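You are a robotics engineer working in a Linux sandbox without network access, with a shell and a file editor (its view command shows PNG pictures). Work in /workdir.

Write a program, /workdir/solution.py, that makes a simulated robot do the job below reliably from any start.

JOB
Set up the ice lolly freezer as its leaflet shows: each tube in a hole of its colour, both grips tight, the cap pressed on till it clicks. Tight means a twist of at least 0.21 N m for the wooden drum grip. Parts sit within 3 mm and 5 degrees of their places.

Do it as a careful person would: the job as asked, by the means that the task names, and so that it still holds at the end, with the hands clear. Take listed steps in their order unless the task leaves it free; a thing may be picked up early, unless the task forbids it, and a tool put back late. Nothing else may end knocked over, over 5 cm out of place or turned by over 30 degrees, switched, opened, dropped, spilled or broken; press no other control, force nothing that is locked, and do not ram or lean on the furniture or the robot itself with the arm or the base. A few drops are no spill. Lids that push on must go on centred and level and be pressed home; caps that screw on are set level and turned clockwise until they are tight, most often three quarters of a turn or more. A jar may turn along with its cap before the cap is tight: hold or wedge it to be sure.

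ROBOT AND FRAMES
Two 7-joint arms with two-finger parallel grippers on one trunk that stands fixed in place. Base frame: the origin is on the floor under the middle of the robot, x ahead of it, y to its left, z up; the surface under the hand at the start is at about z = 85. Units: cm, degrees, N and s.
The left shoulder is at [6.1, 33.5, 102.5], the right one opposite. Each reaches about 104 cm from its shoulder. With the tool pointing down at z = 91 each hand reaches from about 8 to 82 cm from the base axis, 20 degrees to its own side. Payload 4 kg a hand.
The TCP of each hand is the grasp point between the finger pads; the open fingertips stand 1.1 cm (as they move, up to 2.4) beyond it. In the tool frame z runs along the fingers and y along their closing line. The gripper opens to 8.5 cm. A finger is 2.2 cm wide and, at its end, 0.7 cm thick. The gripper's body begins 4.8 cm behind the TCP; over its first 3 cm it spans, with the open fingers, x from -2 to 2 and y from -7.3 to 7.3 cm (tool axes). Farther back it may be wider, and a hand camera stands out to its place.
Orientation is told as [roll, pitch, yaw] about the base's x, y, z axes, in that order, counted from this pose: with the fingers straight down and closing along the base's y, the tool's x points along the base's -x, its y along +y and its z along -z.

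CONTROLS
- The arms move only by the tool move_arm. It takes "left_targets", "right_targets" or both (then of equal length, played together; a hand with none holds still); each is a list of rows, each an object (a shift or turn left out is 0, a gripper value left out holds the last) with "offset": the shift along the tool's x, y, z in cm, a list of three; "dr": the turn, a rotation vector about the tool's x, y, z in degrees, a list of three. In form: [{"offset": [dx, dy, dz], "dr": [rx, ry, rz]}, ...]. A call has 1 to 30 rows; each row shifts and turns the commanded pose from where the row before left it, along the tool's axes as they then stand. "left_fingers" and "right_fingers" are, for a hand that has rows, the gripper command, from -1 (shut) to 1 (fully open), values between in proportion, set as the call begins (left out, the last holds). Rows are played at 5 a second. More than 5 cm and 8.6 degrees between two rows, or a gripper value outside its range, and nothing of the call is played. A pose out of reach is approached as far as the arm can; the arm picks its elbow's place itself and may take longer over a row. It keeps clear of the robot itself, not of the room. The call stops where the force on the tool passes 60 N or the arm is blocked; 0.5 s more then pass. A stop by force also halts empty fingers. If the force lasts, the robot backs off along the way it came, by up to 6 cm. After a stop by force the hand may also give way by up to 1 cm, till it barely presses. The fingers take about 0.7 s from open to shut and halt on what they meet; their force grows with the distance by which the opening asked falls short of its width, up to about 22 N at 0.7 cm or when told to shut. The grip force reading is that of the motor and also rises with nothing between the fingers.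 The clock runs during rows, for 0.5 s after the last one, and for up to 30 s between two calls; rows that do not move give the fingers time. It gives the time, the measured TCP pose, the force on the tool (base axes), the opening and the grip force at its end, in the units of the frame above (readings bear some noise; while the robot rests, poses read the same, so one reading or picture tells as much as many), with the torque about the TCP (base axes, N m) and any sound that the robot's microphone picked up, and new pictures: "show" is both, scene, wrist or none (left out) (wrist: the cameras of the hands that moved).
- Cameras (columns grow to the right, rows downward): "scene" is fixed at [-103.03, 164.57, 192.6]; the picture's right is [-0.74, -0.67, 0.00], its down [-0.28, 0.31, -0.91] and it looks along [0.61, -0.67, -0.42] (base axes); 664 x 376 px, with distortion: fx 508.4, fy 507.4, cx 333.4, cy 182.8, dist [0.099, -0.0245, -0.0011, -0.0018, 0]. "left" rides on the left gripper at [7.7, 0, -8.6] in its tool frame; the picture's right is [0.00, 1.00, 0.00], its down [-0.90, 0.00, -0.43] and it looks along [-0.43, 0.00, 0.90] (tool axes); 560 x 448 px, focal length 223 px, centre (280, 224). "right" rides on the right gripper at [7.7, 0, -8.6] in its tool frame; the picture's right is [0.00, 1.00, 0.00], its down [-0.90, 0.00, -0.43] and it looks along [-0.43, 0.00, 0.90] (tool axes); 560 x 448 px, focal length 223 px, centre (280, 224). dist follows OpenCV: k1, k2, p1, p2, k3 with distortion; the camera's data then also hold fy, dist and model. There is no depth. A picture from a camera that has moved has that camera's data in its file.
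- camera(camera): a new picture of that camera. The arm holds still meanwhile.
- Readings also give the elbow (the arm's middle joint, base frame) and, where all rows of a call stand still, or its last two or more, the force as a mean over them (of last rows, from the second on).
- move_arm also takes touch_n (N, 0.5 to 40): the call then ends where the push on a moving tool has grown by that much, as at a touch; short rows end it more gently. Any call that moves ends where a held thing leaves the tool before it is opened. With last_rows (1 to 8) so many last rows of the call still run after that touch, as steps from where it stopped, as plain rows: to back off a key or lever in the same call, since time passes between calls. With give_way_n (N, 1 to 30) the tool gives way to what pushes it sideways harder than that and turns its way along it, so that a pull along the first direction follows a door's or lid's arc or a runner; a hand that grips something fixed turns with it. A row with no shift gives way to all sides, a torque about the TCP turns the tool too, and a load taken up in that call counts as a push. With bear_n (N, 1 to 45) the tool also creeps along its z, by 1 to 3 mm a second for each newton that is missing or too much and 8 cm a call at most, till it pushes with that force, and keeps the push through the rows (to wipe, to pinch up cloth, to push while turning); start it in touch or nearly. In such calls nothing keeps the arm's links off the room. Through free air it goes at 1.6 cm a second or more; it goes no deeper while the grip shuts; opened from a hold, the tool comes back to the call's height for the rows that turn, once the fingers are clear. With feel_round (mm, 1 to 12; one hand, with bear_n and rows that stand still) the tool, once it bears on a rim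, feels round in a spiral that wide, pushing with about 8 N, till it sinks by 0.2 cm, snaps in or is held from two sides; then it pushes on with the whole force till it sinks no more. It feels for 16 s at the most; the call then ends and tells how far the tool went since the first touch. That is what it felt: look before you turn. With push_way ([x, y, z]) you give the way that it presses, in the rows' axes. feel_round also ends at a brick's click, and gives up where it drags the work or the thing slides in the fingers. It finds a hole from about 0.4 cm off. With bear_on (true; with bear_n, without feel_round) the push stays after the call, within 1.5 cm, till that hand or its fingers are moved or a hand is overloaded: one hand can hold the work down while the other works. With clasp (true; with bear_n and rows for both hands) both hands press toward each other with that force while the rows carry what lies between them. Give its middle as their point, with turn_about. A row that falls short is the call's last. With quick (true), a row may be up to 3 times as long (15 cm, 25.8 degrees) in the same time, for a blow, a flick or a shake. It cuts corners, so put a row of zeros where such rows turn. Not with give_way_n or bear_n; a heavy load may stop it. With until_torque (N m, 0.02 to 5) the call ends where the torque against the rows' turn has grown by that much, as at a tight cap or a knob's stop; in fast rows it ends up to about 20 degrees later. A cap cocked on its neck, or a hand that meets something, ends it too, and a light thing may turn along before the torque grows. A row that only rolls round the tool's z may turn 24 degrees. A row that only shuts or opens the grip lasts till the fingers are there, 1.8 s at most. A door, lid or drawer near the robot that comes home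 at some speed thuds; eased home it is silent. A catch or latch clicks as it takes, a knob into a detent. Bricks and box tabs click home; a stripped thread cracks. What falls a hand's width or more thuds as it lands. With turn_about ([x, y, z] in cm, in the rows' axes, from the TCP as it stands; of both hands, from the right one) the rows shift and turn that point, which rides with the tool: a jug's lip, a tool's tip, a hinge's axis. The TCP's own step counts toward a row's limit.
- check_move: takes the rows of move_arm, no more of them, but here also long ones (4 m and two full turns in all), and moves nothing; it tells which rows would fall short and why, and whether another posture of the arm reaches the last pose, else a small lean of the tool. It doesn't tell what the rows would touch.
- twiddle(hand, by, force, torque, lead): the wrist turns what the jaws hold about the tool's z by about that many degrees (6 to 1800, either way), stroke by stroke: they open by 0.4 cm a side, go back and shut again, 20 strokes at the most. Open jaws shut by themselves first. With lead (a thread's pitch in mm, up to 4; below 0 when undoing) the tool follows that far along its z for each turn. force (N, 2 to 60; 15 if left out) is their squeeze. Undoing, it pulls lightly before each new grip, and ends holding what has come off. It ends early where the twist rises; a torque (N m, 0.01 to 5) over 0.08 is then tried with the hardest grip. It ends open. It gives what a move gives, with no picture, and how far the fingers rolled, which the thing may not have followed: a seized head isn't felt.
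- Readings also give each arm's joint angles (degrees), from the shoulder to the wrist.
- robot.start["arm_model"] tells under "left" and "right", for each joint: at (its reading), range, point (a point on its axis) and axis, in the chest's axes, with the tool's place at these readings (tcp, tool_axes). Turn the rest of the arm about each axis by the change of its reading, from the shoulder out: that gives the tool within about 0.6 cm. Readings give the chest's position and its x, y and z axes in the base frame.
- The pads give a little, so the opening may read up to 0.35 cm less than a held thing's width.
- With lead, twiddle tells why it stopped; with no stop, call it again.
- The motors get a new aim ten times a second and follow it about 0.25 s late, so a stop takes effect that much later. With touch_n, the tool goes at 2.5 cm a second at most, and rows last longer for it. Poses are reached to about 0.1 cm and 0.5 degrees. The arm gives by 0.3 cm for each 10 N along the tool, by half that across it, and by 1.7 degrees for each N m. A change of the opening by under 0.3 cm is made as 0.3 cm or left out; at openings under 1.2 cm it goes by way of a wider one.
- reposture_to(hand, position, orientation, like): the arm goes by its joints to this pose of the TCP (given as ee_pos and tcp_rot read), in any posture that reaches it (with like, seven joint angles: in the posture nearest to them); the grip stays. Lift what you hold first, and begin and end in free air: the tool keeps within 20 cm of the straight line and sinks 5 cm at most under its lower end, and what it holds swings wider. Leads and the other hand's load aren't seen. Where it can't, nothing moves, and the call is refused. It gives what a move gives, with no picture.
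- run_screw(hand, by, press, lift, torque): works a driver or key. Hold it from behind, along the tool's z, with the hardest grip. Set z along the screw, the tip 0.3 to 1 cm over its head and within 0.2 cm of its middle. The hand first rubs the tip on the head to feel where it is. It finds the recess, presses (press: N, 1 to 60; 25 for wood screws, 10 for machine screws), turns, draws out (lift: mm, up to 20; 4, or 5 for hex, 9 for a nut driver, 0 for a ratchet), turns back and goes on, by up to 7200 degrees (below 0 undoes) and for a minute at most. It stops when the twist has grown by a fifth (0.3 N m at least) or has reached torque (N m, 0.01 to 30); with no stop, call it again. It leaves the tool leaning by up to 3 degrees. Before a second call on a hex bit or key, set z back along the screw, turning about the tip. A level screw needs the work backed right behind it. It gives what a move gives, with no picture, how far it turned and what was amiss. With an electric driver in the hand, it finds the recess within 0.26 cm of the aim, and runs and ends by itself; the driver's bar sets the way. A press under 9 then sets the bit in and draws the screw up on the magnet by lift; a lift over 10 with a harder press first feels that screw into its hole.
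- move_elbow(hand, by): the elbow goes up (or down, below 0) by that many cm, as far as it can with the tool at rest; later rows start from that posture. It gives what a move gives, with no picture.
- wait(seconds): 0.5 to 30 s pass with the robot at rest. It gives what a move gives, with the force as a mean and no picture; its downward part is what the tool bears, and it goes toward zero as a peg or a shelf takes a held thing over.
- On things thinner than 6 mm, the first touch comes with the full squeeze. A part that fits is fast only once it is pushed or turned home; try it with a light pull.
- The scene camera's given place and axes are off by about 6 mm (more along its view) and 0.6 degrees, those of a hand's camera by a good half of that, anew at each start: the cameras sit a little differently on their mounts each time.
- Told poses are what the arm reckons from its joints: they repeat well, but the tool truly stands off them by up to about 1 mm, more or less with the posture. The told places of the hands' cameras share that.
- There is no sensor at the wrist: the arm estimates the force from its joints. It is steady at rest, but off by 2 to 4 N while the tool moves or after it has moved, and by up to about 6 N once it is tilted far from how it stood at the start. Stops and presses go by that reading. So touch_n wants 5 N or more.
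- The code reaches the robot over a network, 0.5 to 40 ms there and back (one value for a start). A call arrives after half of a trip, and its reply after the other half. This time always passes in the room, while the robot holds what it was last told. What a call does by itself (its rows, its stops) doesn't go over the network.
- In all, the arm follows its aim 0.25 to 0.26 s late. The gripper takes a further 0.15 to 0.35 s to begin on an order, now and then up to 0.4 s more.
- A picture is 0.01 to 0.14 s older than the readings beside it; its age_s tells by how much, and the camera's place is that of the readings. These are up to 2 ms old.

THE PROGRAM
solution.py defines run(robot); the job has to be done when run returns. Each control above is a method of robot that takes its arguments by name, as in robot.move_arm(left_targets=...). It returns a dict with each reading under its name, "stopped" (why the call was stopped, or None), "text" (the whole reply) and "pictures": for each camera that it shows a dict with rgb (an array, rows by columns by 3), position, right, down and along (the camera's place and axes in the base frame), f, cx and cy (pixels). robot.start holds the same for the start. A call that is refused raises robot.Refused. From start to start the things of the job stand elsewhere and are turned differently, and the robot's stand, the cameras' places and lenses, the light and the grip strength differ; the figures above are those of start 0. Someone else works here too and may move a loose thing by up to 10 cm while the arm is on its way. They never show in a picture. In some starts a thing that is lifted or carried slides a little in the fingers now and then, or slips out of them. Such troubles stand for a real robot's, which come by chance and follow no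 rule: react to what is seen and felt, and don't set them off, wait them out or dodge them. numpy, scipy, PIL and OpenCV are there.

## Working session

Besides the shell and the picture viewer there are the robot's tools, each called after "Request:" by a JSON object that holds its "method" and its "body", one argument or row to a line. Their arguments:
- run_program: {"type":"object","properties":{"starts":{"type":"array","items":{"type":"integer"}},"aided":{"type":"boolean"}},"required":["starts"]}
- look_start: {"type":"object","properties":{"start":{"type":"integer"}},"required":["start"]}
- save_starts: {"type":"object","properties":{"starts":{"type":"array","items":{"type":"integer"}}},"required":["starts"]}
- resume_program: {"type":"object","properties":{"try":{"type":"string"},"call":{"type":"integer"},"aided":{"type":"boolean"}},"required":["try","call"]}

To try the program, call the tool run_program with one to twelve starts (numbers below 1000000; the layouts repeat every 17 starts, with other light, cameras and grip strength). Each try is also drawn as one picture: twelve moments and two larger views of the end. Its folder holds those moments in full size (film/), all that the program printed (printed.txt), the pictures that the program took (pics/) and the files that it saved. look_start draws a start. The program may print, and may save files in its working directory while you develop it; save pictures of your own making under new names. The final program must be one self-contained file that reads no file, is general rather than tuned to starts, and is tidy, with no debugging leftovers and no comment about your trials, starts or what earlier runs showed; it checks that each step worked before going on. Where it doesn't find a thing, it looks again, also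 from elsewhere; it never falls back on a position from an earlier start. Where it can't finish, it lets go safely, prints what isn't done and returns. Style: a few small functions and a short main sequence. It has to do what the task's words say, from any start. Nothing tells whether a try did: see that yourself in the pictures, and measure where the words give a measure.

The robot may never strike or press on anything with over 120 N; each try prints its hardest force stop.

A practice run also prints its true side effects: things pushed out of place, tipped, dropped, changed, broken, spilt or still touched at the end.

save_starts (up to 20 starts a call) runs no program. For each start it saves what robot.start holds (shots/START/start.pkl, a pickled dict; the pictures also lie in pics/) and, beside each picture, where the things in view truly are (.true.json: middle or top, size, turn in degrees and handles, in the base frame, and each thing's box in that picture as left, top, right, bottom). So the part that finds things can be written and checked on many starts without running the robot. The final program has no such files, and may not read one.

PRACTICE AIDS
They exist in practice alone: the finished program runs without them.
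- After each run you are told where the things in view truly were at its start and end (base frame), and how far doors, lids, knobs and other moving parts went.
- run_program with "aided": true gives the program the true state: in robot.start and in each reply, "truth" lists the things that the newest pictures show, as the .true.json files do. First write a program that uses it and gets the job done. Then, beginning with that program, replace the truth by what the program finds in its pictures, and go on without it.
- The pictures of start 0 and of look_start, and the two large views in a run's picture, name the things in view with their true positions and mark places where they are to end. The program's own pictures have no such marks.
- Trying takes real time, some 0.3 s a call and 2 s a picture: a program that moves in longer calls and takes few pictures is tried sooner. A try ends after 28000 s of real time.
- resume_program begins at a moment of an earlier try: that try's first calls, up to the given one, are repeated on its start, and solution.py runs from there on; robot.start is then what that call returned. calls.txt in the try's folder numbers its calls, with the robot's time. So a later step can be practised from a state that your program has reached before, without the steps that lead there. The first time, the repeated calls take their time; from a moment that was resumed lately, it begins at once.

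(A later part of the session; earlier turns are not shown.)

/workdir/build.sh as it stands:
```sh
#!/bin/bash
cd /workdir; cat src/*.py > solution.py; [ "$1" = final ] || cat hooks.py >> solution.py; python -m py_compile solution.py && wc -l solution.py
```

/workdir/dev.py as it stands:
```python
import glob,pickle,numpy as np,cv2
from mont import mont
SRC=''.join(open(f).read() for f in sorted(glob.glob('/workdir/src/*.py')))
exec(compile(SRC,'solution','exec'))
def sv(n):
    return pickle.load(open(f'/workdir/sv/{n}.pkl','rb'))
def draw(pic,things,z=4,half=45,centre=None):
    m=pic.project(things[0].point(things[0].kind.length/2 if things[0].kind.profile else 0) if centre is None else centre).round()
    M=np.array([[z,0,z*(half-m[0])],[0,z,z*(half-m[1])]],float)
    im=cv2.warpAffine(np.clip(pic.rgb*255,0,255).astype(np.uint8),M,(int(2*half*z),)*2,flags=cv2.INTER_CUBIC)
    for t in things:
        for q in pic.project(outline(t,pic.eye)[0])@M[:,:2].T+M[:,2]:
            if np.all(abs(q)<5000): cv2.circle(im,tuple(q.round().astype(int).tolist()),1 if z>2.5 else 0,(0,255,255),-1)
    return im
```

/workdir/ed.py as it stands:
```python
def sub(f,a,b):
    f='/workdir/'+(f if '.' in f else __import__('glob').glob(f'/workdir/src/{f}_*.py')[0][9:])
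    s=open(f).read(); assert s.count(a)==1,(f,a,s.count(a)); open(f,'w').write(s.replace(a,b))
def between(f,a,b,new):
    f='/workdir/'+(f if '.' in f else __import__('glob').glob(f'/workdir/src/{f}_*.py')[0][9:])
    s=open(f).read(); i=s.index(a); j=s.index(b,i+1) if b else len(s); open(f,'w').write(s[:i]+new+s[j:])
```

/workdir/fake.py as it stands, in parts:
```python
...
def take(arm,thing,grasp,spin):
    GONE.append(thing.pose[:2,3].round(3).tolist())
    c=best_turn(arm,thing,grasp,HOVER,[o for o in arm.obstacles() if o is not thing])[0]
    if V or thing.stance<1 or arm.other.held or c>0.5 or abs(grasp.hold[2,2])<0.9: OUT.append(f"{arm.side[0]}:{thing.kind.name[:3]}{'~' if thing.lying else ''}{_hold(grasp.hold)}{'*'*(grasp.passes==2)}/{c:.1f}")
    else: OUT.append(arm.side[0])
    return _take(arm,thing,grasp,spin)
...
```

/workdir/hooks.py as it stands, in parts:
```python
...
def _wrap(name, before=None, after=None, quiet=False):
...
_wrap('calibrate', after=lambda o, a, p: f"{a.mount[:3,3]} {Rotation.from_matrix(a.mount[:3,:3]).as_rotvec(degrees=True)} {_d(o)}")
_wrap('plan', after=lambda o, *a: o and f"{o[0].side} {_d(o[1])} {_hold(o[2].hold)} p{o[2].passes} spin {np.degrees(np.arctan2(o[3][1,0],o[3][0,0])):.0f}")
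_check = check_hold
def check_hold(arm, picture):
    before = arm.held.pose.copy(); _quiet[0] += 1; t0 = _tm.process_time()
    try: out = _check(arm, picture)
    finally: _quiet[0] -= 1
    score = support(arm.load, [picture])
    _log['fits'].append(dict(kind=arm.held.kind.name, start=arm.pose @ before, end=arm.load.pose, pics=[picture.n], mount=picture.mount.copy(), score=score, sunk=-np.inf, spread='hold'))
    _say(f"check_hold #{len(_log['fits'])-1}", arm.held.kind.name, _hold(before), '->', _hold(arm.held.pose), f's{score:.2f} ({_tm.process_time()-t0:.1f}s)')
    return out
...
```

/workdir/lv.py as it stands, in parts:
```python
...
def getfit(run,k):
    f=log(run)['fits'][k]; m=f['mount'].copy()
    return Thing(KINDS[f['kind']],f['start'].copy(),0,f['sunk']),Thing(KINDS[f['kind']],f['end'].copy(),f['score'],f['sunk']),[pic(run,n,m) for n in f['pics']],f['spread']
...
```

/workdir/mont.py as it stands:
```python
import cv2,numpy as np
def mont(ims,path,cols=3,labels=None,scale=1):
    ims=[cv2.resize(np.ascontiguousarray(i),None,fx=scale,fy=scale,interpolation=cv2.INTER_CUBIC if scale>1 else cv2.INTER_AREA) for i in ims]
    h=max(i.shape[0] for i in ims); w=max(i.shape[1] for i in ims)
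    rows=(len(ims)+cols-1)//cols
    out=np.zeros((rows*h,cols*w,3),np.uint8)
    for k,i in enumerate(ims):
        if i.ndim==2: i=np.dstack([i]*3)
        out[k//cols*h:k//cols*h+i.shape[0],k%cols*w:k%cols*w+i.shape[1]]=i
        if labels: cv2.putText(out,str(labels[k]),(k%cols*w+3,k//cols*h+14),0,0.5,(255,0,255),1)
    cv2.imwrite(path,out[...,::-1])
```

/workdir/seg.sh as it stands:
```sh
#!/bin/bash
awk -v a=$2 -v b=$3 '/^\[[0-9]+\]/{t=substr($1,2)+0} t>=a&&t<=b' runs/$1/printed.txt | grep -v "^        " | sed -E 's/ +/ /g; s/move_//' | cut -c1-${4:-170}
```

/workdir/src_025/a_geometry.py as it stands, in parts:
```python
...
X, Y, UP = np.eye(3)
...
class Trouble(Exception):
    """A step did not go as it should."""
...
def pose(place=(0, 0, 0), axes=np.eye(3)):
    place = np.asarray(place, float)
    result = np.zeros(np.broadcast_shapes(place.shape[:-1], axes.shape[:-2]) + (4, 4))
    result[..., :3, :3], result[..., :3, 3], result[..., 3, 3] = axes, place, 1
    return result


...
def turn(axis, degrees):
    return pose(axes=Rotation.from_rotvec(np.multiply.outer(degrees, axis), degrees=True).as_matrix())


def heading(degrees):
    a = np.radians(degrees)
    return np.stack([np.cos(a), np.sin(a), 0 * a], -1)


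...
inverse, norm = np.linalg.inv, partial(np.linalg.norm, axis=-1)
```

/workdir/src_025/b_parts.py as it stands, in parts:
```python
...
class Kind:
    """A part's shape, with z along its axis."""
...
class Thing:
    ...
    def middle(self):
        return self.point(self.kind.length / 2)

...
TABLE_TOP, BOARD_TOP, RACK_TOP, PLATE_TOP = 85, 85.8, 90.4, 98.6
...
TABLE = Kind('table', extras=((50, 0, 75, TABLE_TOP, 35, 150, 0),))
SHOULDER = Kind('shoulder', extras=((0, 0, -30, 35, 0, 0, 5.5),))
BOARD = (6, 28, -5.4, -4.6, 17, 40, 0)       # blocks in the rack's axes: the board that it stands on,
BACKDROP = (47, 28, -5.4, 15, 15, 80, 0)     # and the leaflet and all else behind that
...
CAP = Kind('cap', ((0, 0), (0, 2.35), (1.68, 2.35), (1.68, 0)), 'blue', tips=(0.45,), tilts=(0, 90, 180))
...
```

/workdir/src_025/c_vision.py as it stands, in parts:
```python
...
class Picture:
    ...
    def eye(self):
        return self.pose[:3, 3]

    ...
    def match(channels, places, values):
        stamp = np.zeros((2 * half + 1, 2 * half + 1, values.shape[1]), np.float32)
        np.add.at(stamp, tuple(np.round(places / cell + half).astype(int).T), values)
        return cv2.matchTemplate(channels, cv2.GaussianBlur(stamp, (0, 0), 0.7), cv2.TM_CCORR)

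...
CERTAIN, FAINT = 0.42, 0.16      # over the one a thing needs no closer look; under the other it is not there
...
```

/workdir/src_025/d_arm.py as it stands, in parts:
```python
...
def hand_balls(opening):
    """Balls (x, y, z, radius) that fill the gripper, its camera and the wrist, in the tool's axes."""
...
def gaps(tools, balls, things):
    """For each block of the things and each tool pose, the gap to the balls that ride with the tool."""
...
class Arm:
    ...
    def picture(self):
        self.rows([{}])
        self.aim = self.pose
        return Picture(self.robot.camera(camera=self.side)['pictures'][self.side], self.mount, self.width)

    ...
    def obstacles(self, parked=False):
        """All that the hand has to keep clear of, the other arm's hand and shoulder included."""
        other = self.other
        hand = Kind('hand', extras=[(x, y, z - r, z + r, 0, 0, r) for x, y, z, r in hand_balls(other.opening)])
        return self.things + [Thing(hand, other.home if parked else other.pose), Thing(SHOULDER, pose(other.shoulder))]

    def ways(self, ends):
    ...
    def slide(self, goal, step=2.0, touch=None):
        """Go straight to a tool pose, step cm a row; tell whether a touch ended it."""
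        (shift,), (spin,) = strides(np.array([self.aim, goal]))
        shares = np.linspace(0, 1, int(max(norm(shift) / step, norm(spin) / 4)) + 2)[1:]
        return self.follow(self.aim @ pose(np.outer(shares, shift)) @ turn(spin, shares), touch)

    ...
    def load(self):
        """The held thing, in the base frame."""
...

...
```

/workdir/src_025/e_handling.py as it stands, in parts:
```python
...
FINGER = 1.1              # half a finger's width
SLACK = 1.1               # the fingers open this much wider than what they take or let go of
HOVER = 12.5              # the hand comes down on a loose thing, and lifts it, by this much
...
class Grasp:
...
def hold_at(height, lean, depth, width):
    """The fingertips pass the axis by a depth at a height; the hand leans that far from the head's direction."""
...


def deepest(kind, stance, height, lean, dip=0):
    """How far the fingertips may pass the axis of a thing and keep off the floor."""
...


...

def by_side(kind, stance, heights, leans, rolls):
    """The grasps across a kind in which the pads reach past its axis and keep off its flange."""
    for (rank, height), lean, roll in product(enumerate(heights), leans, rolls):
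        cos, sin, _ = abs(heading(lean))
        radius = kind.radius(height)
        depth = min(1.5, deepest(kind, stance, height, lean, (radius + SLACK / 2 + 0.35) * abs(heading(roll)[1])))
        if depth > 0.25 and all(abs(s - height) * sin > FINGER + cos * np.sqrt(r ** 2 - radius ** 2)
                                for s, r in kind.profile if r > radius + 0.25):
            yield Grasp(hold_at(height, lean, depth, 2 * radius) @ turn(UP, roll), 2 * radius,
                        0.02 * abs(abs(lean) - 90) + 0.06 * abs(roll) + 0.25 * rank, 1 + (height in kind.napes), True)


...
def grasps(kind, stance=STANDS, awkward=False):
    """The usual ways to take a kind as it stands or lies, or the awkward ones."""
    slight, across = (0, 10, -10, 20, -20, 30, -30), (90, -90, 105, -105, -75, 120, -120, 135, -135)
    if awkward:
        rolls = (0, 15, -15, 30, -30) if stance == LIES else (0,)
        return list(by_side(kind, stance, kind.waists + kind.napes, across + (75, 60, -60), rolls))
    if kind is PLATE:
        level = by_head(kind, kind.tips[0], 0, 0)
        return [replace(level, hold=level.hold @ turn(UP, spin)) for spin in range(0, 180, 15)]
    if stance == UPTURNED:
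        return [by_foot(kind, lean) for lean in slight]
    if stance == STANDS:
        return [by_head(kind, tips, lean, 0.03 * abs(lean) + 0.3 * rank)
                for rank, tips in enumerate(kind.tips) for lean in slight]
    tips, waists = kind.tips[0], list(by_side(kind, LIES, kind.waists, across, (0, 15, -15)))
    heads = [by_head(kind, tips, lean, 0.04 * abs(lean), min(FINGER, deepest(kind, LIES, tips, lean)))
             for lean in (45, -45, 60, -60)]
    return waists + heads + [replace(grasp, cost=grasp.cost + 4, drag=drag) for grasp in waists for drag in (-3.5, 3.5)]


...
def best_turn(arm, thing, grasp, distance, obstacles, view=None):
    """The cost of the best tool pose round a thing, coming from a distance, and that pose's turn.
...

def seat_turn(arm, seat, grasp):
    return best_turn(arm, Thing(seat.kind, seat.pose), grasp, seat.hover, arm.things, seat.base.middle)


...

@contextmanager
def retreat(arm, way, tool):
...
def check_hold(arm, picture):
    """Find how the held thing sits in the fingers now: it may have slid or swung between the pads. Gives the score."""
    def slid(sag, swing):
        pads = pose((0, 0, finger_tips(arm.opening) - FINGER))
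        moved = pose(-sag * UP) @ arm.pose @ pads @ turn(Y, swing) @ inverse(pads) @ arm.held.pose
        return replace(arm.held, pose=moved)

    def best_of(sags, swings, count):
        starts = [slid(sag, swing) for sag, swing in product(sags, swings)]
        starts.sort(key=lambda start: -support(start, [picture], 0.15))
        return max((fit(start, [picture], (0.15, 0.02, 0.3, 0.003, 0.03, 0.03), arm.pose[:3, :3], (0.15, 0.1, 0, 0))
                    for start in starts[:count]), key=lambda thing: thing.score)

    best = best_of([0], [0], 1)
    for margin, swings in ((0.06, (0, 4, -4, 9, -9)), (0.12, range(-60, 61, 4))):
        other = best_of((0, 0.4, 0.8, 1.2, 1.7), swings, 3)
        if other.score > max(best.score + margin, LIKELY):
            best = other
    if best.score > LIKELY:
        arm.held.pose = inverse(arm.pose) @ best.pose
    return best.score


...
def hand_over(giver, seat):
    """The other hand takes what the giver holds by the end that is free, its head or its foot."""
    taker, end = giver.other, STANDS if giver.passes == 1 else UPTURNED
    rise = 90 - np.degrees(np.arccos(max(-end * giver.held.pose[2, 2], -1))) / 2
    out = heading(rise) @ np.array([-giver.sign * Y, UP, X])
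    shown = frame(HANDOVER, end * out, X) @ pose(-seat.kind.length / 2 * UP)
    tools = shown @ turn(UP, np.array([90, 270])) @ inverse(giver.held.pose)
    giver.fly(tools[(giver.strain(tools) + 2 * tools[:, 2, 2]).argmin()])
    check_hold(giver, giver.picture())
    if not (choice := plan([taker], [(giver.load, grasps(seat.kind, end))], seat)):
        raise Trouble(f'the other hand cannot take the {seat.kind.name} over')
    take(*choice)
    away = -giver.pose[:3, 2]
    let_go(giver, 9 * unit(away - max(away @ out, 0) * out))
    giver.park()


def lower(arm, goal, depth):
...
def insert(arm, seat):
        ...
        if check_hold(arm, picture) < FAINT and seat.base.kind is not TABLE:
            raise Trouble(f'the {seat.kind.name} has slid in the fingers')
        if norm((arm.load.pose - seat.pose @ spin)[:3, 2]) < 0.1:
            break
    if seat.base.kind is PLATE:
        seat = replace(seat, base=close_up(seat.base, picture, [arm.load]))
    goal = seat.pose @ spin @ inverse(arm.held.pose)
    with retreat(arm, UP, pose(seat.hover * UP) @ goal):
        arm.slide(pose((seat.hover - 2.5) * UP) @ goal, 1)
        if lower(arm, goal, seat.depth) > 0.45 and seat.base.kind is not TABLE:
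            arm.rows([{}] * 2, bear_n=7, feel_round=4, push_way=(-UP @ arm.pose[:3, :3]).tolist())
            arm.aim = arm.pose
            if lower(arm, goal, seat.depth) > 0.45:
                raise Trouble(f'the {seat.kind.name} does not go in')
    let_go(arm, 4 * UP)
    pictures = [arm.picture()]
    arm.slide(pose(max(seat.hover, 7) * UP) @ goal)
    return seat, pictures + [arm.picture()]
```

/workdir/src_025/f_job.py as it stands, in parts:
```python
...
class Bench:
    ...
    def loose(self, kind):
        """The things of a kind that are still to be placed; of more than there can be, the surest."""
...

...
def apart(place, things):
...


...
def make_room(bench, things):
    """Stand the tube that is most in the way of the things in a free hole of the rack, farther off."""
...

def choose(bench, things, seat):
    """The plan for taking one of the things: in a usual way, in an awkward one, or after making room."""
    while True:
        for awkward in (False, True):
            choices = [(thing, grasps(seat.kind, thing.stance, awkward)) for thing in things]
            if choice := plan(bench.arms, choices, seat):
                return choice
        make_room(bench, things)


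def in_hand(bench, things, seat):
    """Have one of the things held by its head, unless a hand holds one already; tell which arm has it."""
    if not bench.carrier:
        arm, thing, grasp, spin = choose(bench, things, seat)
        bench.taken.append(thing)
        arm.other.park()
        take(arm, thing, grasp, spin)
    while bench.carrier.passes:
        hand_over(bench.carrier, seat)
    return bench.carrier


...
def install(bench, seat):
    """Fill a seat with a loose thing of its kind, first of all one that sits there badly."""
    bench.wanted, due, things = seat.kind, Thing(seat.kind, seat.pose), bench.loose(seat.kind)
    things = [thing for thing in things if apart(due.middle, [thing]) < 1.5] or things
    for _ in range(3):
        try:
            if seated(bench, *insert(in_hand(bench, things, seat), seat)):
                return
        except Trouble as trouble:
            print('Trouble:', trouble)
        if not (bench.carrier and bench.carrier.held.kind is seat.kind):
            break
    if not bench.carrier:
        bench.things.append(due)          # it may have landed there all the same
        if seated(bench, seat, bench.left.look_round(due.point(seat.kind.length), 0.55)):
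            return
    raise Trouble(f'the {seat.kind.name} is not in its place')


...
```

View /workdir/v/a.png

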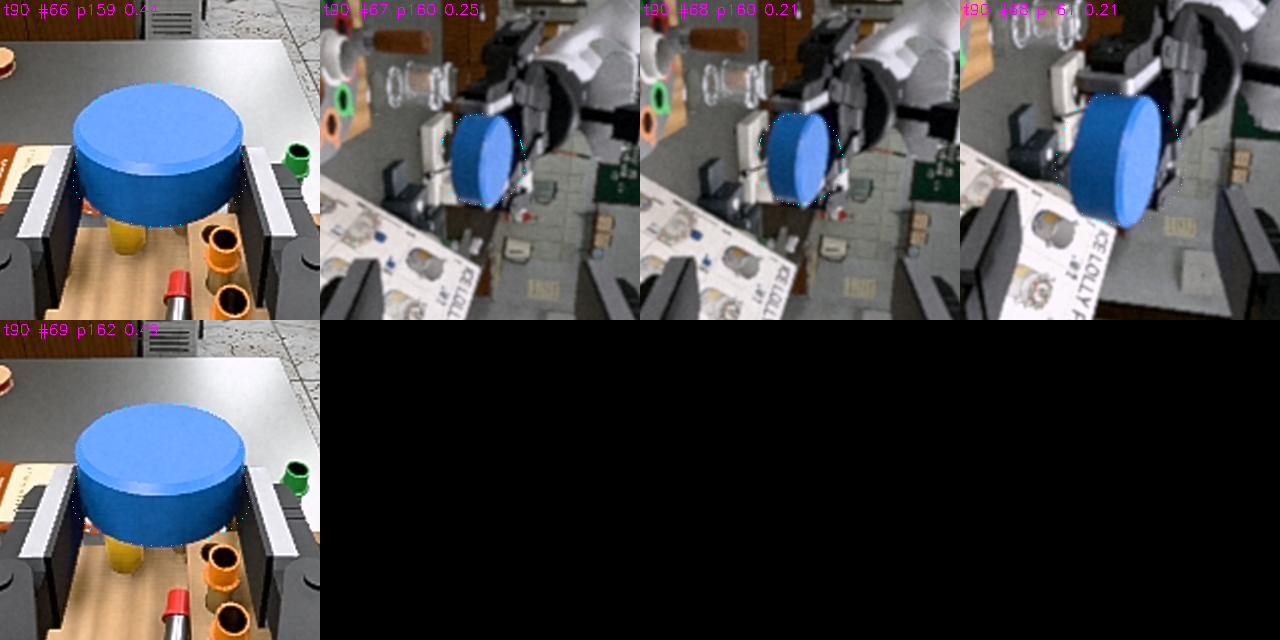

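```bash
cd /workdir; for s in 111 112 117; do echo == $s; L=$(grep -n "meet the robot" runs/025_start$s/printed.txt | cut -d: -f1 | sed -n '2p'); sed -n "$((L-5)),$((L+8))p" runs/025_start$s/printed.txt | grep -v "^        " | sed -E 's/ +/ /g; s/move_//; s/F \[[^]]*\]//; s/hand out of reach, approached as far as the arm can//' | cut -c1-230; done
```

```text
== 111
[3622] TRUTH right [((38.1, 5.3, 89.8), 52)]
[3622] LOOSE right ['orange tube [37.82 5.37 90.27] ax[ 0.76 0.06 -0.65] s0.31']
[3622] install ======== orange tube
[3622] plan -> right orange tube [37.82 5.37 90.27] ax[ 0.76 0.06 -0.65] s0.31 lean 180.0 foot [ 0. 0. -0.4] p1 spin 15 (0.3s)
[3653] r a 19 [ 24.98 4.06 101.81]  w 8.52 q [ 68 21 -36 112 62 78 43] right : row 19 (row 19: the arm would meet the robot's body; short by 0.5 cm and 5.0 degrees)
[3654] r a 1 {'right_fingers': -0.22352941176470587} [ 24.99 4.06 101.83]  w 3.29 q [ 68 21 -36 112 62 78 43]
[3655] fit#157 orange tube [37.71 5.31 90.23] ax[ 0.76 0.07 -0.65] s0.34 moved [-0.11 -0.06 -0.05] [ 0. -0. 0.8] pics [385]
[3656] r a 5 [30.86 4.7 96.18]  w 3.29 q [ 64 27 -32 118 74 68 40]
[3657] fit#158 orange tube [37.97 5.32 89.95] ax[ 0.76 0.07 -0.65] s0.37 moved [ 0.26 0.01 -0.28] [ 0. -0.3 -0.1] pics [385, 386]
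[3660] r a 9 {'touch_n': 8} [34.13 4.99 93.23]  w 3.29 q [ 61 31 -29 119 81 65 36]
[3661] r a 1 {'right_fingers': -1.0} [34.13 5. 93.24]  w 2.93 q [ 61 31 -29 119 81 65 36]
[3662] r a 1 {'right_fingers': -0.22352941176470587} [34.13 5. 93.23]  w 3.29 q [ 61 31 -29 119 81 65 36]
[3664] r a 7 [ 25.26 4.29 100.84]  w 3.29 q [ 69 22 -36 115 65 76 44] right : row 7 (row 7: the arm would meet the robot's body; short by 1.1 cm and 0.0 degrees)
== 112
[2081] r a 6 [ 42.87 11.23 114.78]  w 8.53 q [ 59 37 26 37 -16 104 -43]
[2082] look_closer ['red tube [ 23.94 -26.02 88.89] ax[-0.01 -1. -0.06] s0.36']
[2113] r e 0 [ 42.86 11.12 114.77]  w 8.53 q [ 59 36 26 38 -16 102 -43]
[2118] r a 20 [ 19.54 -33.38 103.94]  w 8.53 q [ 23 -17 36 122 -4 85 34]
[2120] r e 0 [ 19.58 -33.38 103.91]  w 8.53 q [ 4 -14 22 122 -7 86 42]
[2121] r a 7 [ 15.25 -34.7 103.48]  w 8.53 q [ 5 -34 29 130 -3 82 59] right : row 4 (row 4: the arm would meet the robot's body; short by 0.4 cm and 3.0 degrees)
[2121] survey -> right
== 117
[964] l a 9 [ 20.05 27.41 102.9 ]  w 8.51 q [ 29 -10 -14 122 10 83 -42]
[967] l a 11 [ 13.93 34.37 101.19]  w 8.51 q [ 27 -39 25 134 5 81 17] left : row 8 (row 8: the arm would meet the robot's body; short by 0.3 cm and 6.0 degrees)
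[968] l e 0 [ 13.93 34.38 101.18]  w 8.51 q [ 20 -37 24 134 4 80 23]
[970] l a 7 [ 16.72 27.61 103.01]  w 8.51 q [ 10 -16 -30 123 6 84 -37]
[972] l e 0 [ 16.71 27.62 103.01]  w 8.51 q [ 10 -16 -30 124 6 84 -36]
[974] l a 13 [ 13.32 33.99 102.05]  w 8.51 q [ 21 -24 18 130 3 86 14] left : row 6 (row 6: the arm would meet the robot's body; short by 0.6 cm and 6.0 degrees)
[977] l a 10 [ 26.18 47.28 102.89]  w 8.51 q [ 4 1 22 112 15 79 -34]
[978] l e 0 [ 26.16 47.24 102.89]  w 8.51 q [ 4 1 22 112 15 79 -34]
[980] l a 5 [18.7 46.74 99.84]  w 8.51 q [ -2 -35 17 139 22 59 -37]
[982] l a 5 [ 18.8 54.27 102.85]  w 8.51 q [ 28 -28 78 113 9 78 0]
[983] CLOSER [27.17 55.7 ] [] pics [95, 96, 97]
[1001] l a 7 [ 24.14 38.53 102.92]  w 8.51 q [ 46 -8 37 119 17 83 -47]
[1003] l e 0 [ 24.16 38.56 102.92]  w 8.51 q [ 46 -8 37 119 17 83 -46]
[1006] l a 7 [ 19.8 37.18 100.31]  w 8.51 q [ 30 -38 4 139 21 69 -95]
```

```bash
cd /workdir; L=$(grep -n "fell short" runs/025_start111/printed.txt | cut -d: -f1 | sed -n '3p'); sed -n "$((L-8)),$((L+26))p" runs/025_start111/printed.txt | grep -v "^        " | sed -E 's/ +/ /g; s/move_//; s/F \[[^]]*\]//; s/hand out of reach, approached as far as the arm can//' | cut -c1-250; cat n1.txt n2.txt | cut -c1-220
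```

```text
[3908] LOOSE right ['orange tube [38.03 5.49 89.84] ax[-0.79 -0.06 0.61] s0.46']
[3908] install ======== orange tube
[3908] plan -> left orange tube [38.03 5.49 89.84] ax[-0.79 -0.06 0.61] s0.46 lean 0.0 foot [-0. 0. 11.4] p0 spin -15 (0.3s)
[3929] r e 0 [ 24.01 -8.99 106.28]  w 8.52 q [ 34 9 -41 99 20 87 -34]
[3933] r a 16 [ 34.99 -55.84 119.96]  w 8.52 q [-35 8 4 69 -1 102 39]
[3934] l e 0 [ 35.17 56.04 119.83]  w 8.52 q [-17 9 27 70 -4 102 43]
[3939] l a 20 [ 19.88 10.51 111.93]  w 8.52 q [ 70 -2 -42 118 45 92 -128]
[3943] l a 4 [ 21.07 7.83 108.41]  w 8.52 q [ -2 -24 -88 119 34 65 -107] left : row 2 (row 2: the arm would meet the robot's body; short by 1.9 cm and 0.0 degrees)
Trouble: the hand fell short
[3944] l a 10 [ 21.22 8.21 108.51]  w 8.52 q [ -3 -23 -88 119 33 66 -106] left : row 1 (row 1: the arm would meet the robot's body; short by 1.7 cm and 6.0 degrees)
Trouble: the hand fell short
[3944] l a 1 {'left_fingers': 1.0} [ 21.22 8.2 108.51]  w 8.52 q [ -3 -23 -88 119 33 66 -106]
[3945] l a 10 [ 21.22 8.2 108.52]  w 8.52 q [ -3 -23 -88 119 33 66 -106] left : row 1 (row 1: the arm would meet the robot's body; short by 1.3 cm and 7.0 degrees)
Trouble: the hand fell short
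[3946] l a 1 {'left_fingers': 1.0} [ 21.22 8.2 108.51]  w 8.52 q [ -3 -23 -88 119 33 66 -106]
[3947] l a 11 [ 21.22 8.2 108.51]  w 8.52 q [ -3 -23 -88 119 33 66 -106] left : row 1 (row 1: the arm would meet the robot's body; short by 1.5 cm and 7.0 degrees)
Trouble: the hand fell short
[3947] STEP 24 set_part False in 1322
[3947] GAVE UP set_part orange tube
[3948] l a 27 [ 21.64 8.7 108.42]  w 8.52 q [ -4 -22 -88 119 34 67 -103] left : row 1 (row 1: the arm would meet the robot's body; short by 0.7 cm and 4.0 degrees)
Trouble: the hand fell short
[3948] l a 1 {'left_fingers': 1.0} [ 21.62 8.69 108.43]  w 8.52 q [ -4 -22 -88 119 34 67 -103]
[3951] l a 10 [ 21.69 11.5 115.46]  w 8.52 q [ -27 25 -116 91 23 100 -87]
[3955] l e 0 [ 21.68 11.49 115.39]  w 8.52 q [ -76 7 -134 91 5 94 -58]
[3957] l a 8 [ 21.66 35.48 115.31]  w 8.52 q [ -92 38 -144 102 22 109 -50]
[3960] l e 0 [ 21.69 35.47 115.31]  w 8.52 q [-154 23 -158 102 8 99 -4]
[3963] l a 8 [ 21.67 59.53 115.46]  w 8.52 q [-133 20 -100 86 20 97 34]
[3965] l e 0 [ 21.65 59.48 115.46]  w 8.52 q [-138 12 -93 86 11 94 46]
[3967] l a 6 [ 41.6 59.49 115.46]  w 8.52 q [-71 29 -66 63 27 102 14]
[3971] l e 0 [ 41.69 59.47 115.4 ]  w 8.52 q [-55 21 -30 64 10 98 28]
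[3973] l a 7 [ 41.57 35.47 115.38]  w 8.52 q [-34 8 -36 79 5 94 -1]
[3975] l e 0 [ 41.59 35.51 115.35]  w 8.52 q [-34 8 -36 79 5 94 -1]
[3977] l a 7 [ 41.69 11.52 115.44]  w 8.52 q [ 2 19 -44 69 13 97 -43]
[3977] look_closer []
[3977] survey -> left
The freezer is set up.
0 l l r:gri~-90/0.6 l:gri0/0.4 l l:cap0/0.6 l l l l l l l l l l l r:ora~90/0.6 l:ora0/0.1 r cpu 22 calls 376 travel 718
The freezer is set up.
1 l l r:gri~-75/0.6 l:gri0/0.3 l:bas~60/0.1 l l l l l>1.2 l l l l l l l r:ora~-90/0.7 l:ora0/0.1 l cpu 17 calls 362 travel 720
The freezer is set up.
2 l r:gri~90/0.7 l:gri0/0.4 r:gri~-90/0.7 l:gri0/0.4 l r l l l l l l r:gre~90/0.8 l:gre0/0.1 r:gre~-120/0.9 l:gre~0/0.1 l l r r r cpu 26 calls 402 travel 787
The freezer is set up.
3 l r:gri~90/0.6 l:gri0/0.4 r:gri~-90/0.6 l:gri0/0.4 l:bas~90/0.3 r:bas20/0.0 l l l l l l l l l l l l l r cpu 24 calls 385 travel 732
The freezer is set up.
4 l r:gri~-90/0.5 l:gri0/0.4 r:gri~-90/0.8 l:gri0/0.4 l l l l l>1.2 l l l l r:gre~-90/0.7 l:gre0/0.1 l l l r l cpu 24 calls 389 travel 756
solution:590: UserWarning: Gimbal lock detected. Setting third angle to zero since it is not possible to uniquely determine all angles.
The freezer is set up.
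5 l r:gri~-90/0.5 l:gri0/0.4 r:gri~105*/1.1 l:gri180/0.1 r:gri~0/0.2 l l l l l>1.2 l l l l l l l l r r cpu 28 calls 393 travel 768
The freezer is set up.
6 l r:gri~-90/0.5 l:gri0/0.4 r:gri~105/0.4 l:gri0/0.2 l l:cap0/0.5 r r r r r l l r l l r r r cpu 26 calls 383 travel 729
The freezer is set up.
7 l l r:gri~90/0.8 l:gri0/0.4 l l l l l>1.2 l l l l r:gre~90/0.7 l:gre0/0.1 l l l r:ora~-90/0.6 l:ora0/0.1 r cpu 23 calls 388 travel 741
The freezer is set up.
8 l r:gri~-75/0.9 l:gri0/0.7 r:gri~-90/0.5 l:gri0/0.4 l l:cap0/0.5 l l l l l l r r l l r r:ora~-90/0.6 l:ora0/0.1 r cpu 28 calls 388 travel 748
The freezer is set up.
9 l r:gri~-90/0.4 l:gri0/0.4 r:gri~105/1.3 l:gri0/0.2 l l l l l>1.2 l>1.2 l l l l l l l r:ora~90/0.6 l:ora0/0.1 l cpu 21 calls 390 travel 741
The freezer is set up.
10 l r:gri~-90/1.1 l:gri0/0.4 r:gri~-105/1.0 l:gri0/0.7 l l l l l>1.2 r:red~105/0.6 l:red20/0.0 l l l r l l l r l cpu 28 calls 390 travel 761
The freezer is set up.
11 l r:gri~-90/0.5 l:gri0/0.4 r:gri~-75/1.0 l:gri0/0.3 l l l l l l l l l r:gre~90/0.6 l:gre0/0.1 l l l l l cpu 22 calls 388 travel 755
The freezer is set up.
12 l r:gri~-75/0.5 l:gri0/0.3 r:gri~90/1.1 l:gri0/1.2 l l:cap0/0.6 l l l>1.2 l l l r:gre~90/0.6 l:gre0/0.1 r:gre~-90/0.6 l:gre0/0.1 l l l l l cpu 22 calls 398 travel 768
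The freezer is set up.
13 l r:gri~105/0.8 l:gri0/0.2 r:gri~90/1.1 l:gri0/0.4 l l r l r:red~90/1.1 l:red20/0.0 r:red~-75/0.7 l:red20/0.1 l l l r l l l r r cpu 27 calls 401 travel 786
The freezer is set up.
14 l r:gri~90/0.6 l:gri0/0.4 r:gri~105/0.7 l:gri0/0.2 l l l l l l:red30/0.0 l l l l l l l r:ora~90/0.5 l:ora0/0.1 l cpu 18 calls 368 travel 721
The freezer is set up.
15 l r:gri~90/0.6 l:gri0/0.4 r:gri~-90/3.2 l:gri0/0.3 l l l l l l l l l l l l l l r cpu 24 calls 377 travel 723
The freezer is set up.
16 l r:gri~-90/0.5 l:gri0/0.4 r:gri~-75/0.7 l:gri0/0.7 l l l l l>1.2 l>1.2 l l l l l l l l l cpu 19 calls 378 travel 729
```

View /workdir/start0/pics/000_scene.png

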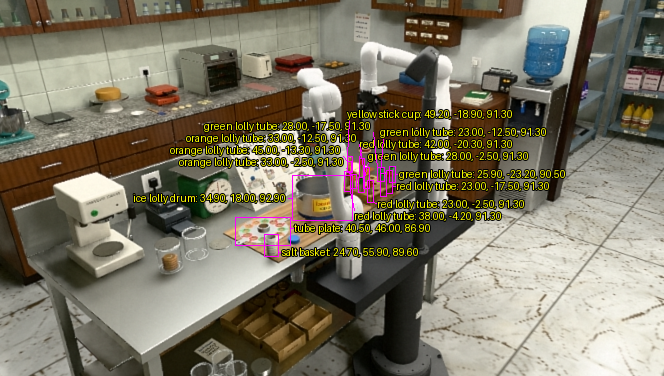

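```bash
cd /workdir; export OMP_NUM_THREADS=1; cat > b1.py <<'E'
from dev import *
import glob,re
np.set_printoptions(precision=1,suppress=True,linewidth=200)
MAST=Thing(Kind('m',extras=((-10,0,75,170,0,0,0),)),np.eye(4))
R=[]
for d in sorted(glob.glob('runs/025_start*')):
    try: L=pickle.load(open(d+'/log.pkl','rb'))
    except Exception: continue
    bad=[int(re.match(r'\[(\d+)\]',l).group(1)) for l in open(d+'/printed.txt') if 'meet the robot' in l]
    for p in L['pics']:
        s=1 if p['side']=='left' else -1
        own=Thing(Kind('s',extras=((6.1,33.5*s,75,110,0,0,0),)),np.eye(4))
        g=gaps(p['tool'],hand_balls(p['opening']),[MAST,own]).ravel()
        R.append((g[0],g[1],d[-3:],round(p['time']),p['side'][0],p['tool'][:3,3],p['tool'][:3,2],any(abs(p['time']-b)<2.5 for b in bad)))
print(len(R))
for k in (0,1):
    print('mast' if k==0 else 'own')
    for r in sorted(R,key=lambda r:r[k])[:14]: print(round(r[k],1),*r[2:])
E
python b1.py; grep -h "meet the robot" runs/025_start11[127]/printed.txt | sed -E 's/ +/ /g; s/move_//; s/F \[[^]]*\]//; s/hand out of reach, approached as far as the arm can//; s/the arm would meet the robot.s body//' | cut -c1-170 | awk 'NR<3||NR>8'
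```

```text
4860
mast
8.2 111 3655 r [ 25.    4.1 101.8] [ 0.7  0.  -0.7] True
10.1 111 3365 r [ 17.9 -11.  104. ] [ 0.6 -0.  -0.8] False
12.3 112 5287 l [ 16.6   9.1 110.6] [ 0.3  0.4 -0.9] False
12.4 109 5439 l [ 16.7   9.1 110.6] [ 0.3  0.4 -0.9] False
12.4 109 5571 l [ 16.8   9.2 110.7] [ 0.3  0.4 -0.9] False
12.4 109 5870 l [ 16.8   9.1 110.8] [ 0.3  0.4 -0.9] False
12.4 109 6012 l [ 16.9   9.  110.7] [ 0.3  0.4 -0.9] False
12.4 109 6308 l [ 16.8   9.1 110.8] [ 0.3  0.4 -0.9] False
12.5 109 6168 l [ 16.9   9.2 110.7] [ 0.3  0.4 -0.9] False
12.5 109 6452 l [ 16.8   9.1 110.8] [ 0.3  0.4 -0.9] False
12.6 109 5712 l [ 16.9   9.1 110.9] [ 0.3  0.4 -0.9] False
12.7 111 3593 r [ 15.6  -4.5 107.8] [ 0.3 -0.2 -0.9] False
13.3 117 2212 r [ 16.1  -4.6 102.8] [ 0.3 -0.2 -0.9] False
13.5 117 2474 r [ 16.4  -3.6 108.2] [ 0.3 -0.2 -0.9] False
own
4.2 117 2051 l [ 18.2  33.1 100.3] [ 0.3 -0.1 -0.9] False
4.3 117 2148 r [ 19.1 -30.6 100.3] [ 0.2  0.2 -0.9] True
4.5 117 1094 r [ 15.4 -30.2 104.5] [ 0.3  0.2 -0.9] False
4.7 108 3438 r [ 16.8 -29.5 103.2] [ 0.3  0.1 -0.9] False
4.7 111 4110 l [ 18.2  30.1 107.1] [ 0.4 -0.3 -0.9] False
4.8 118 2805 l [ 18.3  30.  107. ] [ 0.4 -0.3 -0.9] False
5.1 108 4592 r [ 16.9 -29.1 103.3] [ 0.3  0.1 -0.9] False
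5.1 108 3602 r [ 17.  -29.2 103.2] [ 0.3  0.1 -0.9] False
5.3 117 1436 r [ 14.6 -26.7 104.8] [ 0.3  0.2 -0.9] False
5.6 111 2837 l [ 19.   35.3 112.3] [ 0.5 -0.1 -0.9] False
5.6 118 2438 l [ 19.   35.3 112.3] [ 0.5 -0.2 -0.9] False
5.6 111 3393 l [ 19.   35.3 112.3] [ 0.5 -0.1 -0.9] False
5.7 111 3683 l [ 19.   35.3 112.3] [ 0.5 -0.2 -0.9] False
5.7 111 3115 l [ 19.   35.4 112.4] [ 0.5 -0.1 -0.9] False
[3102] l a 26 [ 25.64 5.71 111.83]  w 8.52 q [ 50 11 -53 108 52 96 48] left : row 25 (row 25: ; short by 0.3 cm and 1.0 degrees)
[3653] r a 19 [ 24.98 4.06 101.81]  w 8.52 q [ 68 21 -36 112 62 78 43] right : row 19 (row 19: ; short by 0.5 cm and 5.0 degrees)
[1968] r a 7 [ 14.29 -35.82 104.29]  w 8.53 q [ 20 -44 31 129 3 84 38] right : row 4 (row 4: ; short by 0.4 cm and 3.0 degrees)
[2121] r a 7 [ 15.25 -34.7 103.48]  w 8.53 q [ 5 -34 29 130 -3 82 59] right : row 4 (row 4: ; short by 0.4 cm and 3.0 degrees)
[2780] r a 9 [ 16.93 -34.89 101.77]  w 8.53 q [ 17 -36 32 133 1 76 57] right : row 6 (row 6: ; short by 0.4 cm and 7.0 degrees)
[2926] r a 9 [ 16.73 -35.62 101.57]  w 8.53 q [ 2 -30 31 132 -3 76 65] right : row 5 (row 5: ; short by 0.3 cm and 5.0 degrees)
[3344] r a 9 [ 16.89 -34.83 101.84]  w 8.53 q [ 6 -31 30 132 -3 77 66] right : row 5 (row 5: ; short by 0.3 cm and 4.0 degrees)
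[3502] r a 9 [ 16.44 -35.71 101.53]  w 8.53 q [ 21 -39 35 133 4 76 48] right : row 5 (row 5: ; short by 0.2 cm and 3.0 degrees)
[967] l a 11 [ 13.93 34.37 101.19]  w 8.51 q [ 27 -39 25 134 5 81 17] left : row 8 (row 8: ; short by 0.3 cm and 6.0 degrees)
[974] l a 13 [ 13.32 33.99 102.05]  w 8.51 q [ 21 -24 18 130 3 86 14] left : row 6 (row 6: ; short by 0.6 cm and 6.0 degrees)
[1599] l a 13 [ 13.4 32.29 101.04]  w 8.51 q [ 53 -31 30 132 6 84 11] left : row 7 (row 7: ; short by 0.4 cm and 6.0 degrees)
[1773] l a 12 [ 12.4 32.01 105.88]  w 8.51 q [ 79 -54 18 126 9 94 -17] left : row 9 (row 9: ; short by 0.3 cm and 3.0 degrees)
[1813] l a 13 [ 12.55 35.08 106.26]  w 8.51 q [ 58 -50 26 124 8 96 -11] left : row 9 (row 9: ; short by 0.3 cm and 7.0 degrees)
[1821] l a 11 [ 17.05 33.01 100.51]  w 8.51 q [ 37 -47 17 138 10 72 21] left : row 11 (row 11: ; short by 1.1 cm and 6.0 degrees)
[2147] r a 8 [ 19.14 -30.65 100.35]  w 8.51 q [ 22 -40 17 138 0 64 74] right : row 8 (row 8: ; short by 0.3 cm and 4.0 degrees)
[2149] r a 11 [ 19.09 -30.62 100.31]  w 8.51 q [ 22 -40 17 139 0 64 74] right : row 1 (row 1: ; short by 1.3 cm and 7.0 degrees)
```

```bash
cd /workdir; export OMP_NUM_THREADS=1; cat > e35.py <<'E'
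from ed import *
sub('b',"""SHOULDER = Kind('shoulder', extras=((0, 0, -30, 35, 0, 0, 5.5),))
""","""TRUNK = Kind('trunk', extras=((-10, 0, 75, 170, 0, 0, 9.5), *((6.1, y, 75, 110, 0, 0, 5.5) for y in (33.5, -33.5))))
UPPER = Kind('upper arm', extras=((0, 0, 0, 35, 0, 0, 5.5),))
""")
sub('d',"""All that the hand has to keep clear of, the other arm's hand and shoulder included.""","""All that the hand has to keep clear of, the trunk and the other arm included.""")
sub('d',"""        return self.things + [Thing(hand, other.home if parked else other.pose), Thing(SHOULDER, pose(other.shoulder))]
""","""        return self.things + [Thing(TRUNK, np.eye(4)), Thing(UPPER, pose(other.shoulder)),
                              Thing(hand, other.home if parked else other.pose)]
""")
between('e','def by_side','@cache','''def by_side(kind, stance, heights, leans, rolls, depths=(1.5,)):
    """The grasps across a kind in which the pads reach past its axis and keep off its flange."""
    for (rank, height), lean, roll in product(enumerate(heights), leans, rolls):
        cos, sin, _ = abs(heading(lean))
        radius = kind.radius(height)
        limit = deepest(kind, stance, height, lean, (radius + SLACK / 2 + 0.35) * abs(heading(roll)[1]))
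        cost = 0.02 * abs(abs(lean) - 90) + 0.06 * abs(roll) + 0.25 * rank
        if limit > 0.25 and all(abs(s - height) * sin > FINGER + cos * np.sqrt(r ** 2 - radius ** 2)
                                for s, r in kind.profile if r > radius + 0.25):
            for extra, depth in enumerate(sorted({min(depth, limit) for depth in depths}, reverse=True)):
                yield Grasp(hold_at(height, lean, depth, 2 * radius) @ turn(UP, roll), 2 * radius, cost + extra,
                            1 + (height in kind.napes), True)


''')
sub('e',"across + (75, 60, -60), rolls))","across + (75, 60, -60), rolls, (1.5, 0.6)))")
between('e','def seat_turn','@contextmanager','''def seat_turn(arm, seat, grasp, gone=None):
    obstacles = [thing for thing in arm.things if thing is not gone]
    return best_turn(arm, Thing(seat.kind, seat.pose), grasp, seat.hover, obstacles, seat.base.middle)


def plan(arms, choices, seat):
    """Of pairs of a thing and its grasps, the best arm, thing, grasp and turn for reaching the seat, if any."""
    @cache
    def onward(arm, thing, grasp):
        if not grasp.passes:
            return grasp.cost + seat_turn(arm, seat, grasp, thing)[0]
        last = arm.other if grasp.passes == 1 else arm
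        return grasp.cost + 2 * (arm.side == 'left') + min(onward(last, thing, final) for final in grasps(seat.kind))

    best, choice = np.inf, None
    for arm, (thing, ways) in product(arms, choices):
        obstacles = [other for other in arm.obstacles(parked=not arm.other.held) if other is not thing]
        for grasp in ways:
            if (rest := onward(arm, thing, grasp) + 0.15 * arm.parked + 10 * max(CERTAIN - thing.score, 0)) < best:
                cost, spin = best_turn(arm, thing, grasp, HOVER, obstacles)
                if rest + cost < best:
                    best, choice = rest + cost, (arm, thing, grasp, spin)
    return choice


''')
sub('e',"(0.12, range(-60, 61, 4))","(0.12, range(-88, 89, 4))")
sub('e',"""    take(*choice)
    away""","""    try:
        take(*choice)
    except Trouble:
        check_hold(giver, taker.picture())
        raise
    away""")
sub('e',"""        arm.slide(pose((seat.hover - 2.5) * UP) @ goal, 1)
""","""        if arm.slide(pose((seat.hover - 2.5) * UP) @ goal, 0.5, touch=8):
            raise Trouble(f'the {seat.kind.name} met something over its place')
""")
between('f','def choose','def in_hand','''def choose(bench, things, seat):
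    """The plan for taking one of the things: in a usual way, in an awkward one, or after making room.

    One that is on the freezer, fallen or badly seated, comes first.
    """
    strays = [thing for thing in things if thing.middle[2] > RACK_TOP + 3]
    while True:
        for group, awkward in product((strays, things), (False, True)):
            if choice := plan(bench.arms, [(thing, grasps(seat.kind, thing.stance, awkward)) for thing in group], seat):
                return choice
        make_room(bench, things)


''')
sub('f',"""    \"\"\"Fill a seat with a loose thing of its kind, first of all one that sits there badly.\"\"\"
    bench.wanted, due, things = seat.kind, Thing(seat.kind, seat.pose), bench.loose(seat.kind)
    things = [thing for thing in things if apart(due.middle, [thing]) < 1.5] or things
""","""    \"\"\"Fill a seat with a loose thing of its kind.\"\"\"
    bench.wanted, due, things = seat.kind, Thing(seat.kind, seat.pose), bench.loose(seat.kind)
""")
sub('hooks.py',"_wrap('plan', after=lambda o, *a: o and","_plan0 = plan\n_wrap('plan', after=lambda o, *a: o and")
sub('hooks.py',"_check = check_hold\n","_plan1 = plan\ndef plan(arms, choices, seat): return _plan1(arms, choices, seat) if choices else None\n_check = check_hold\n")
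E
python e35.py && ./build.sh && awk 'length>120' src/*.py; cat dev.py | head -8
(python fake.py 0 1 2 3 4 5 6 7 8 > p1.txt 2>&1 &  python fake.py 9 10 11 12 13 14 15 16 > p2.txt 2>&1; wait); diff <(cat n1.txt n2.txt | sed 's/ cpu.*//') <(cat p1.txt p2.txt | sed 's/ cpu.*//'); grep -ho "cpu.*" p1.txt p2.txt | tr '\n' ';'
```

```text
1539 solution.py
import glob,pickle,numpy as np,cv2
from mont import mont
SRC=''.join(open(f).read() for f in sorted(glob.glob('/workdir/src/*.py')))
exec(compile(SRC,'solution','exec'))
def sv(n):
    return pickle.load(open(f'/workdir/sv/{n}.pkl','rb'))
def draw(pic,things,z=4,half=45,centre=None):
    m=pic.project(things[0].point(things[0].kind.length/2 if things[0].kind.profile else 0) if centre is None else centre).round()
11c11
< solution:590: UserWarning: Gimbal lock detected. Setting third angle to zero since it is not possible to uniquely determine all angles.
---
> solution:591: UserWarning: Gimbal lock detected. Setting third angle to zero since it is not possible to uniquely determine all angles.
cpu 27 calls 376 travel 729;cpu 20 calls 362 travel 731;cpu 32 calls 402 travel 797;cpu 28 calls 385 travel 742;cpu 32 calls 389 travel 767;cpu 36 calls 393 travel 779;cpu 33 calls 383 travel 740;cpu 27 calls 388 travel 752;cpu 33 calls 388 travel 759;cpu 26 calls 390 travel 752;cpu 32 calls 390 travel 773;cpu 26 calls 388 travel 766;cpu 27 calls 398 travel 778;cpu 37 calls 401 travel 796;cpu 23 calls 368 travel 730;cpu 29 calls 377 travel 734;cpu 24 calls 378 travel 740;
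```

```bash
cd /workdir; export OMP_NUM_THREADS=1; python why.py 2>&1 | grep "==\|plan\|near" | cut -c1-200
cat > b2.py <<'E'
from lv import *
from types import SimpleNamespace as N
np.set_printoptions(precision=2,suppress=True,linewidth=200)
run='025_start90'; s,e,P,_=getfit(run,66); tool=P[0].tool
def arm_for(t): 
    class A:
        pose=tool; opening=4.6; held=Thing(CAP,inverse(tool)@t.pose)
    return A
_,_,T,_=getfit(run,68)
for p in T:
    A=arm_for(e); sc=check_hold(A,p); h=A.held.pose; print('taker pic',p.n,round(sc,2),np.degrees(np.arctan2(h[0,2],-h[2,2])).round(),h[:3,3])
    sc=check_hold(A,P[0]); h=A.held.pose; print('  then giver',round(sc,2),np.degrees(np.arctan2(h[0,2],-h[2,2])).round(),h[:3,3])
A=arm_for(s); sc=check_hold(A,P[0]); h=A.held.pose; print('giver alone',round(sc,2),np.degrees(np.arctan2(h[0,2],-h[2,2])).round(),h[:3,3])
E
python b2.py
```

```text
== 108 orange tube rack [ 33.04 -19.73  90.4 ]
   [35.82  5.48 99.63] [-0.92  0.38  0.03] 0.43 near: []
      plan [False, False]
== 109 cup rack [28.01 -9.92 90.4 ]
   [53.51 -3.29 87.02] [ 0.    1.   -0.04] 0.66 near: []
      plan [False, False]
== 111 orange tube rack [27.89  0.17 90.4 ]
   [38.03  5.49 89.84] [-0.79 -0.06  0.61] 0.46 near: []
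      plan [True, True]
== 112 red tube rack [27.95 -9.96 90.4 ]
   [ 23.32 -27.49  86.42] [-0.01 -1.    0.03] 0.6 near: []
      plan [False, False]
   [ 22.97 -17.49  91.3 ] [0. 0. 1.] 0.52 near: [('red tube', [23.0, -12.5, 91.3], np.float64(0.49))]
      plan [False, False]
   [37.64 12.82 99.71] [ 0.98  0.17 -0.01] 0.51 near: []
      plan [True, True]
   [ 22.96 -12.48  91.3 ] [0. 0. 1.] 0.49 near: [('rack', [28.0, -10.0, 90.4], np.float64(0.62)), ('red tube', [23.0, -17.5, 91.3], np.float64(0.52))]
      plan [False, False]
== 112 green tube rack [27.96 -9.96 90.4 ]
   [ 37.5 -21.8  91.3] [0. 0. 1.] 0.61 near: [('cup', [41.0, -17.0, 89.0], np.float64(0.54)), ('orange tube', [33.0, -17.5, 91.3], np.float64(0.49))]
      plan [True, True]
   [32.95 -7.43 91.3 ] [0. 0. 1.] 0.52 near: [('rack', [28.0, -10.0, 90.4], np.float64(0.66)), ('green tube', [32.9, -2.5, 91.3], np.float64(0.51)), ('orange tube', [28.2, -12.5, 91.3], np.float64(0.2
      plan [True, False]
   [32.9  -2.47 91.3 ] [0. 0. 1.] 0.51 near: [('green tube', [32.9, -7.4, 91.3], np.float64(0.52))]
      plan [True, False]
== 116 orange tube rack [ 38.06 -10.04  90.4 ]
   [51.93  2.02 87.23] [1.   0.01 0.02] 0.29 near: []
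      plan [False, False]
== 116 cup rack [ 38.05 -10.03  90.4 ]
   [63.66  4.71 86.99] [ 0.06  1.   -0.03] 0.65 near: []
      plan [False, False]
== 117 green tube rack [37.98 -5.01 90.4 ]
   [ 48.44  18.56 104.1 ] [0. 0. 1.] 0.7 near: []
      plan [True, True]
   [38.    2.48 91.3 ] [0. 0. 1.] 0.58 near: [('rack', [38.0, -5.0, 90.4], np.float64(0.67)), ('green tube', [38.0, -2.5, 91.3], np.float64(0.57)), ('orange tube', [44.7, -0.8, 91.3], np.float64(0.28)
      plan [False, False]
   [37.97 -2.52 91.3 ] [0. 0. 1.] 0.57 near: [('rack', [38.0, -5.0, 90.4], np.float64(0.67)), ('green tube', [38.0, 2.5, 91.3], np.float64(0.58)), ('orange tube', [33.0, -7.5, 91.3], np.float64(0.48))
      plan [False, False]
   [ 37.97 -12.52  91.3 ] [0. 0. 1.] 0.55 near: [('rack', [38.0, -5.0, 90.4], np.float64(0.67)), ('orange tube', [33.0, -7.5, 91.3], np.float64(0.48))]
      plan [False, False]
taker pic 160 0.19 160.0 [0.16 0.   1.28]
  then giver 0.46 159.0 [ 0.24 -0.    1.13]
taker pic 161 0.15 160.0 [0.16 0.   1.28]
  then giver 0.46 159.0 [ 0.24 -0.    1.13]
giver alone 0.45 160.0 [0.17 0.   1.27]
```

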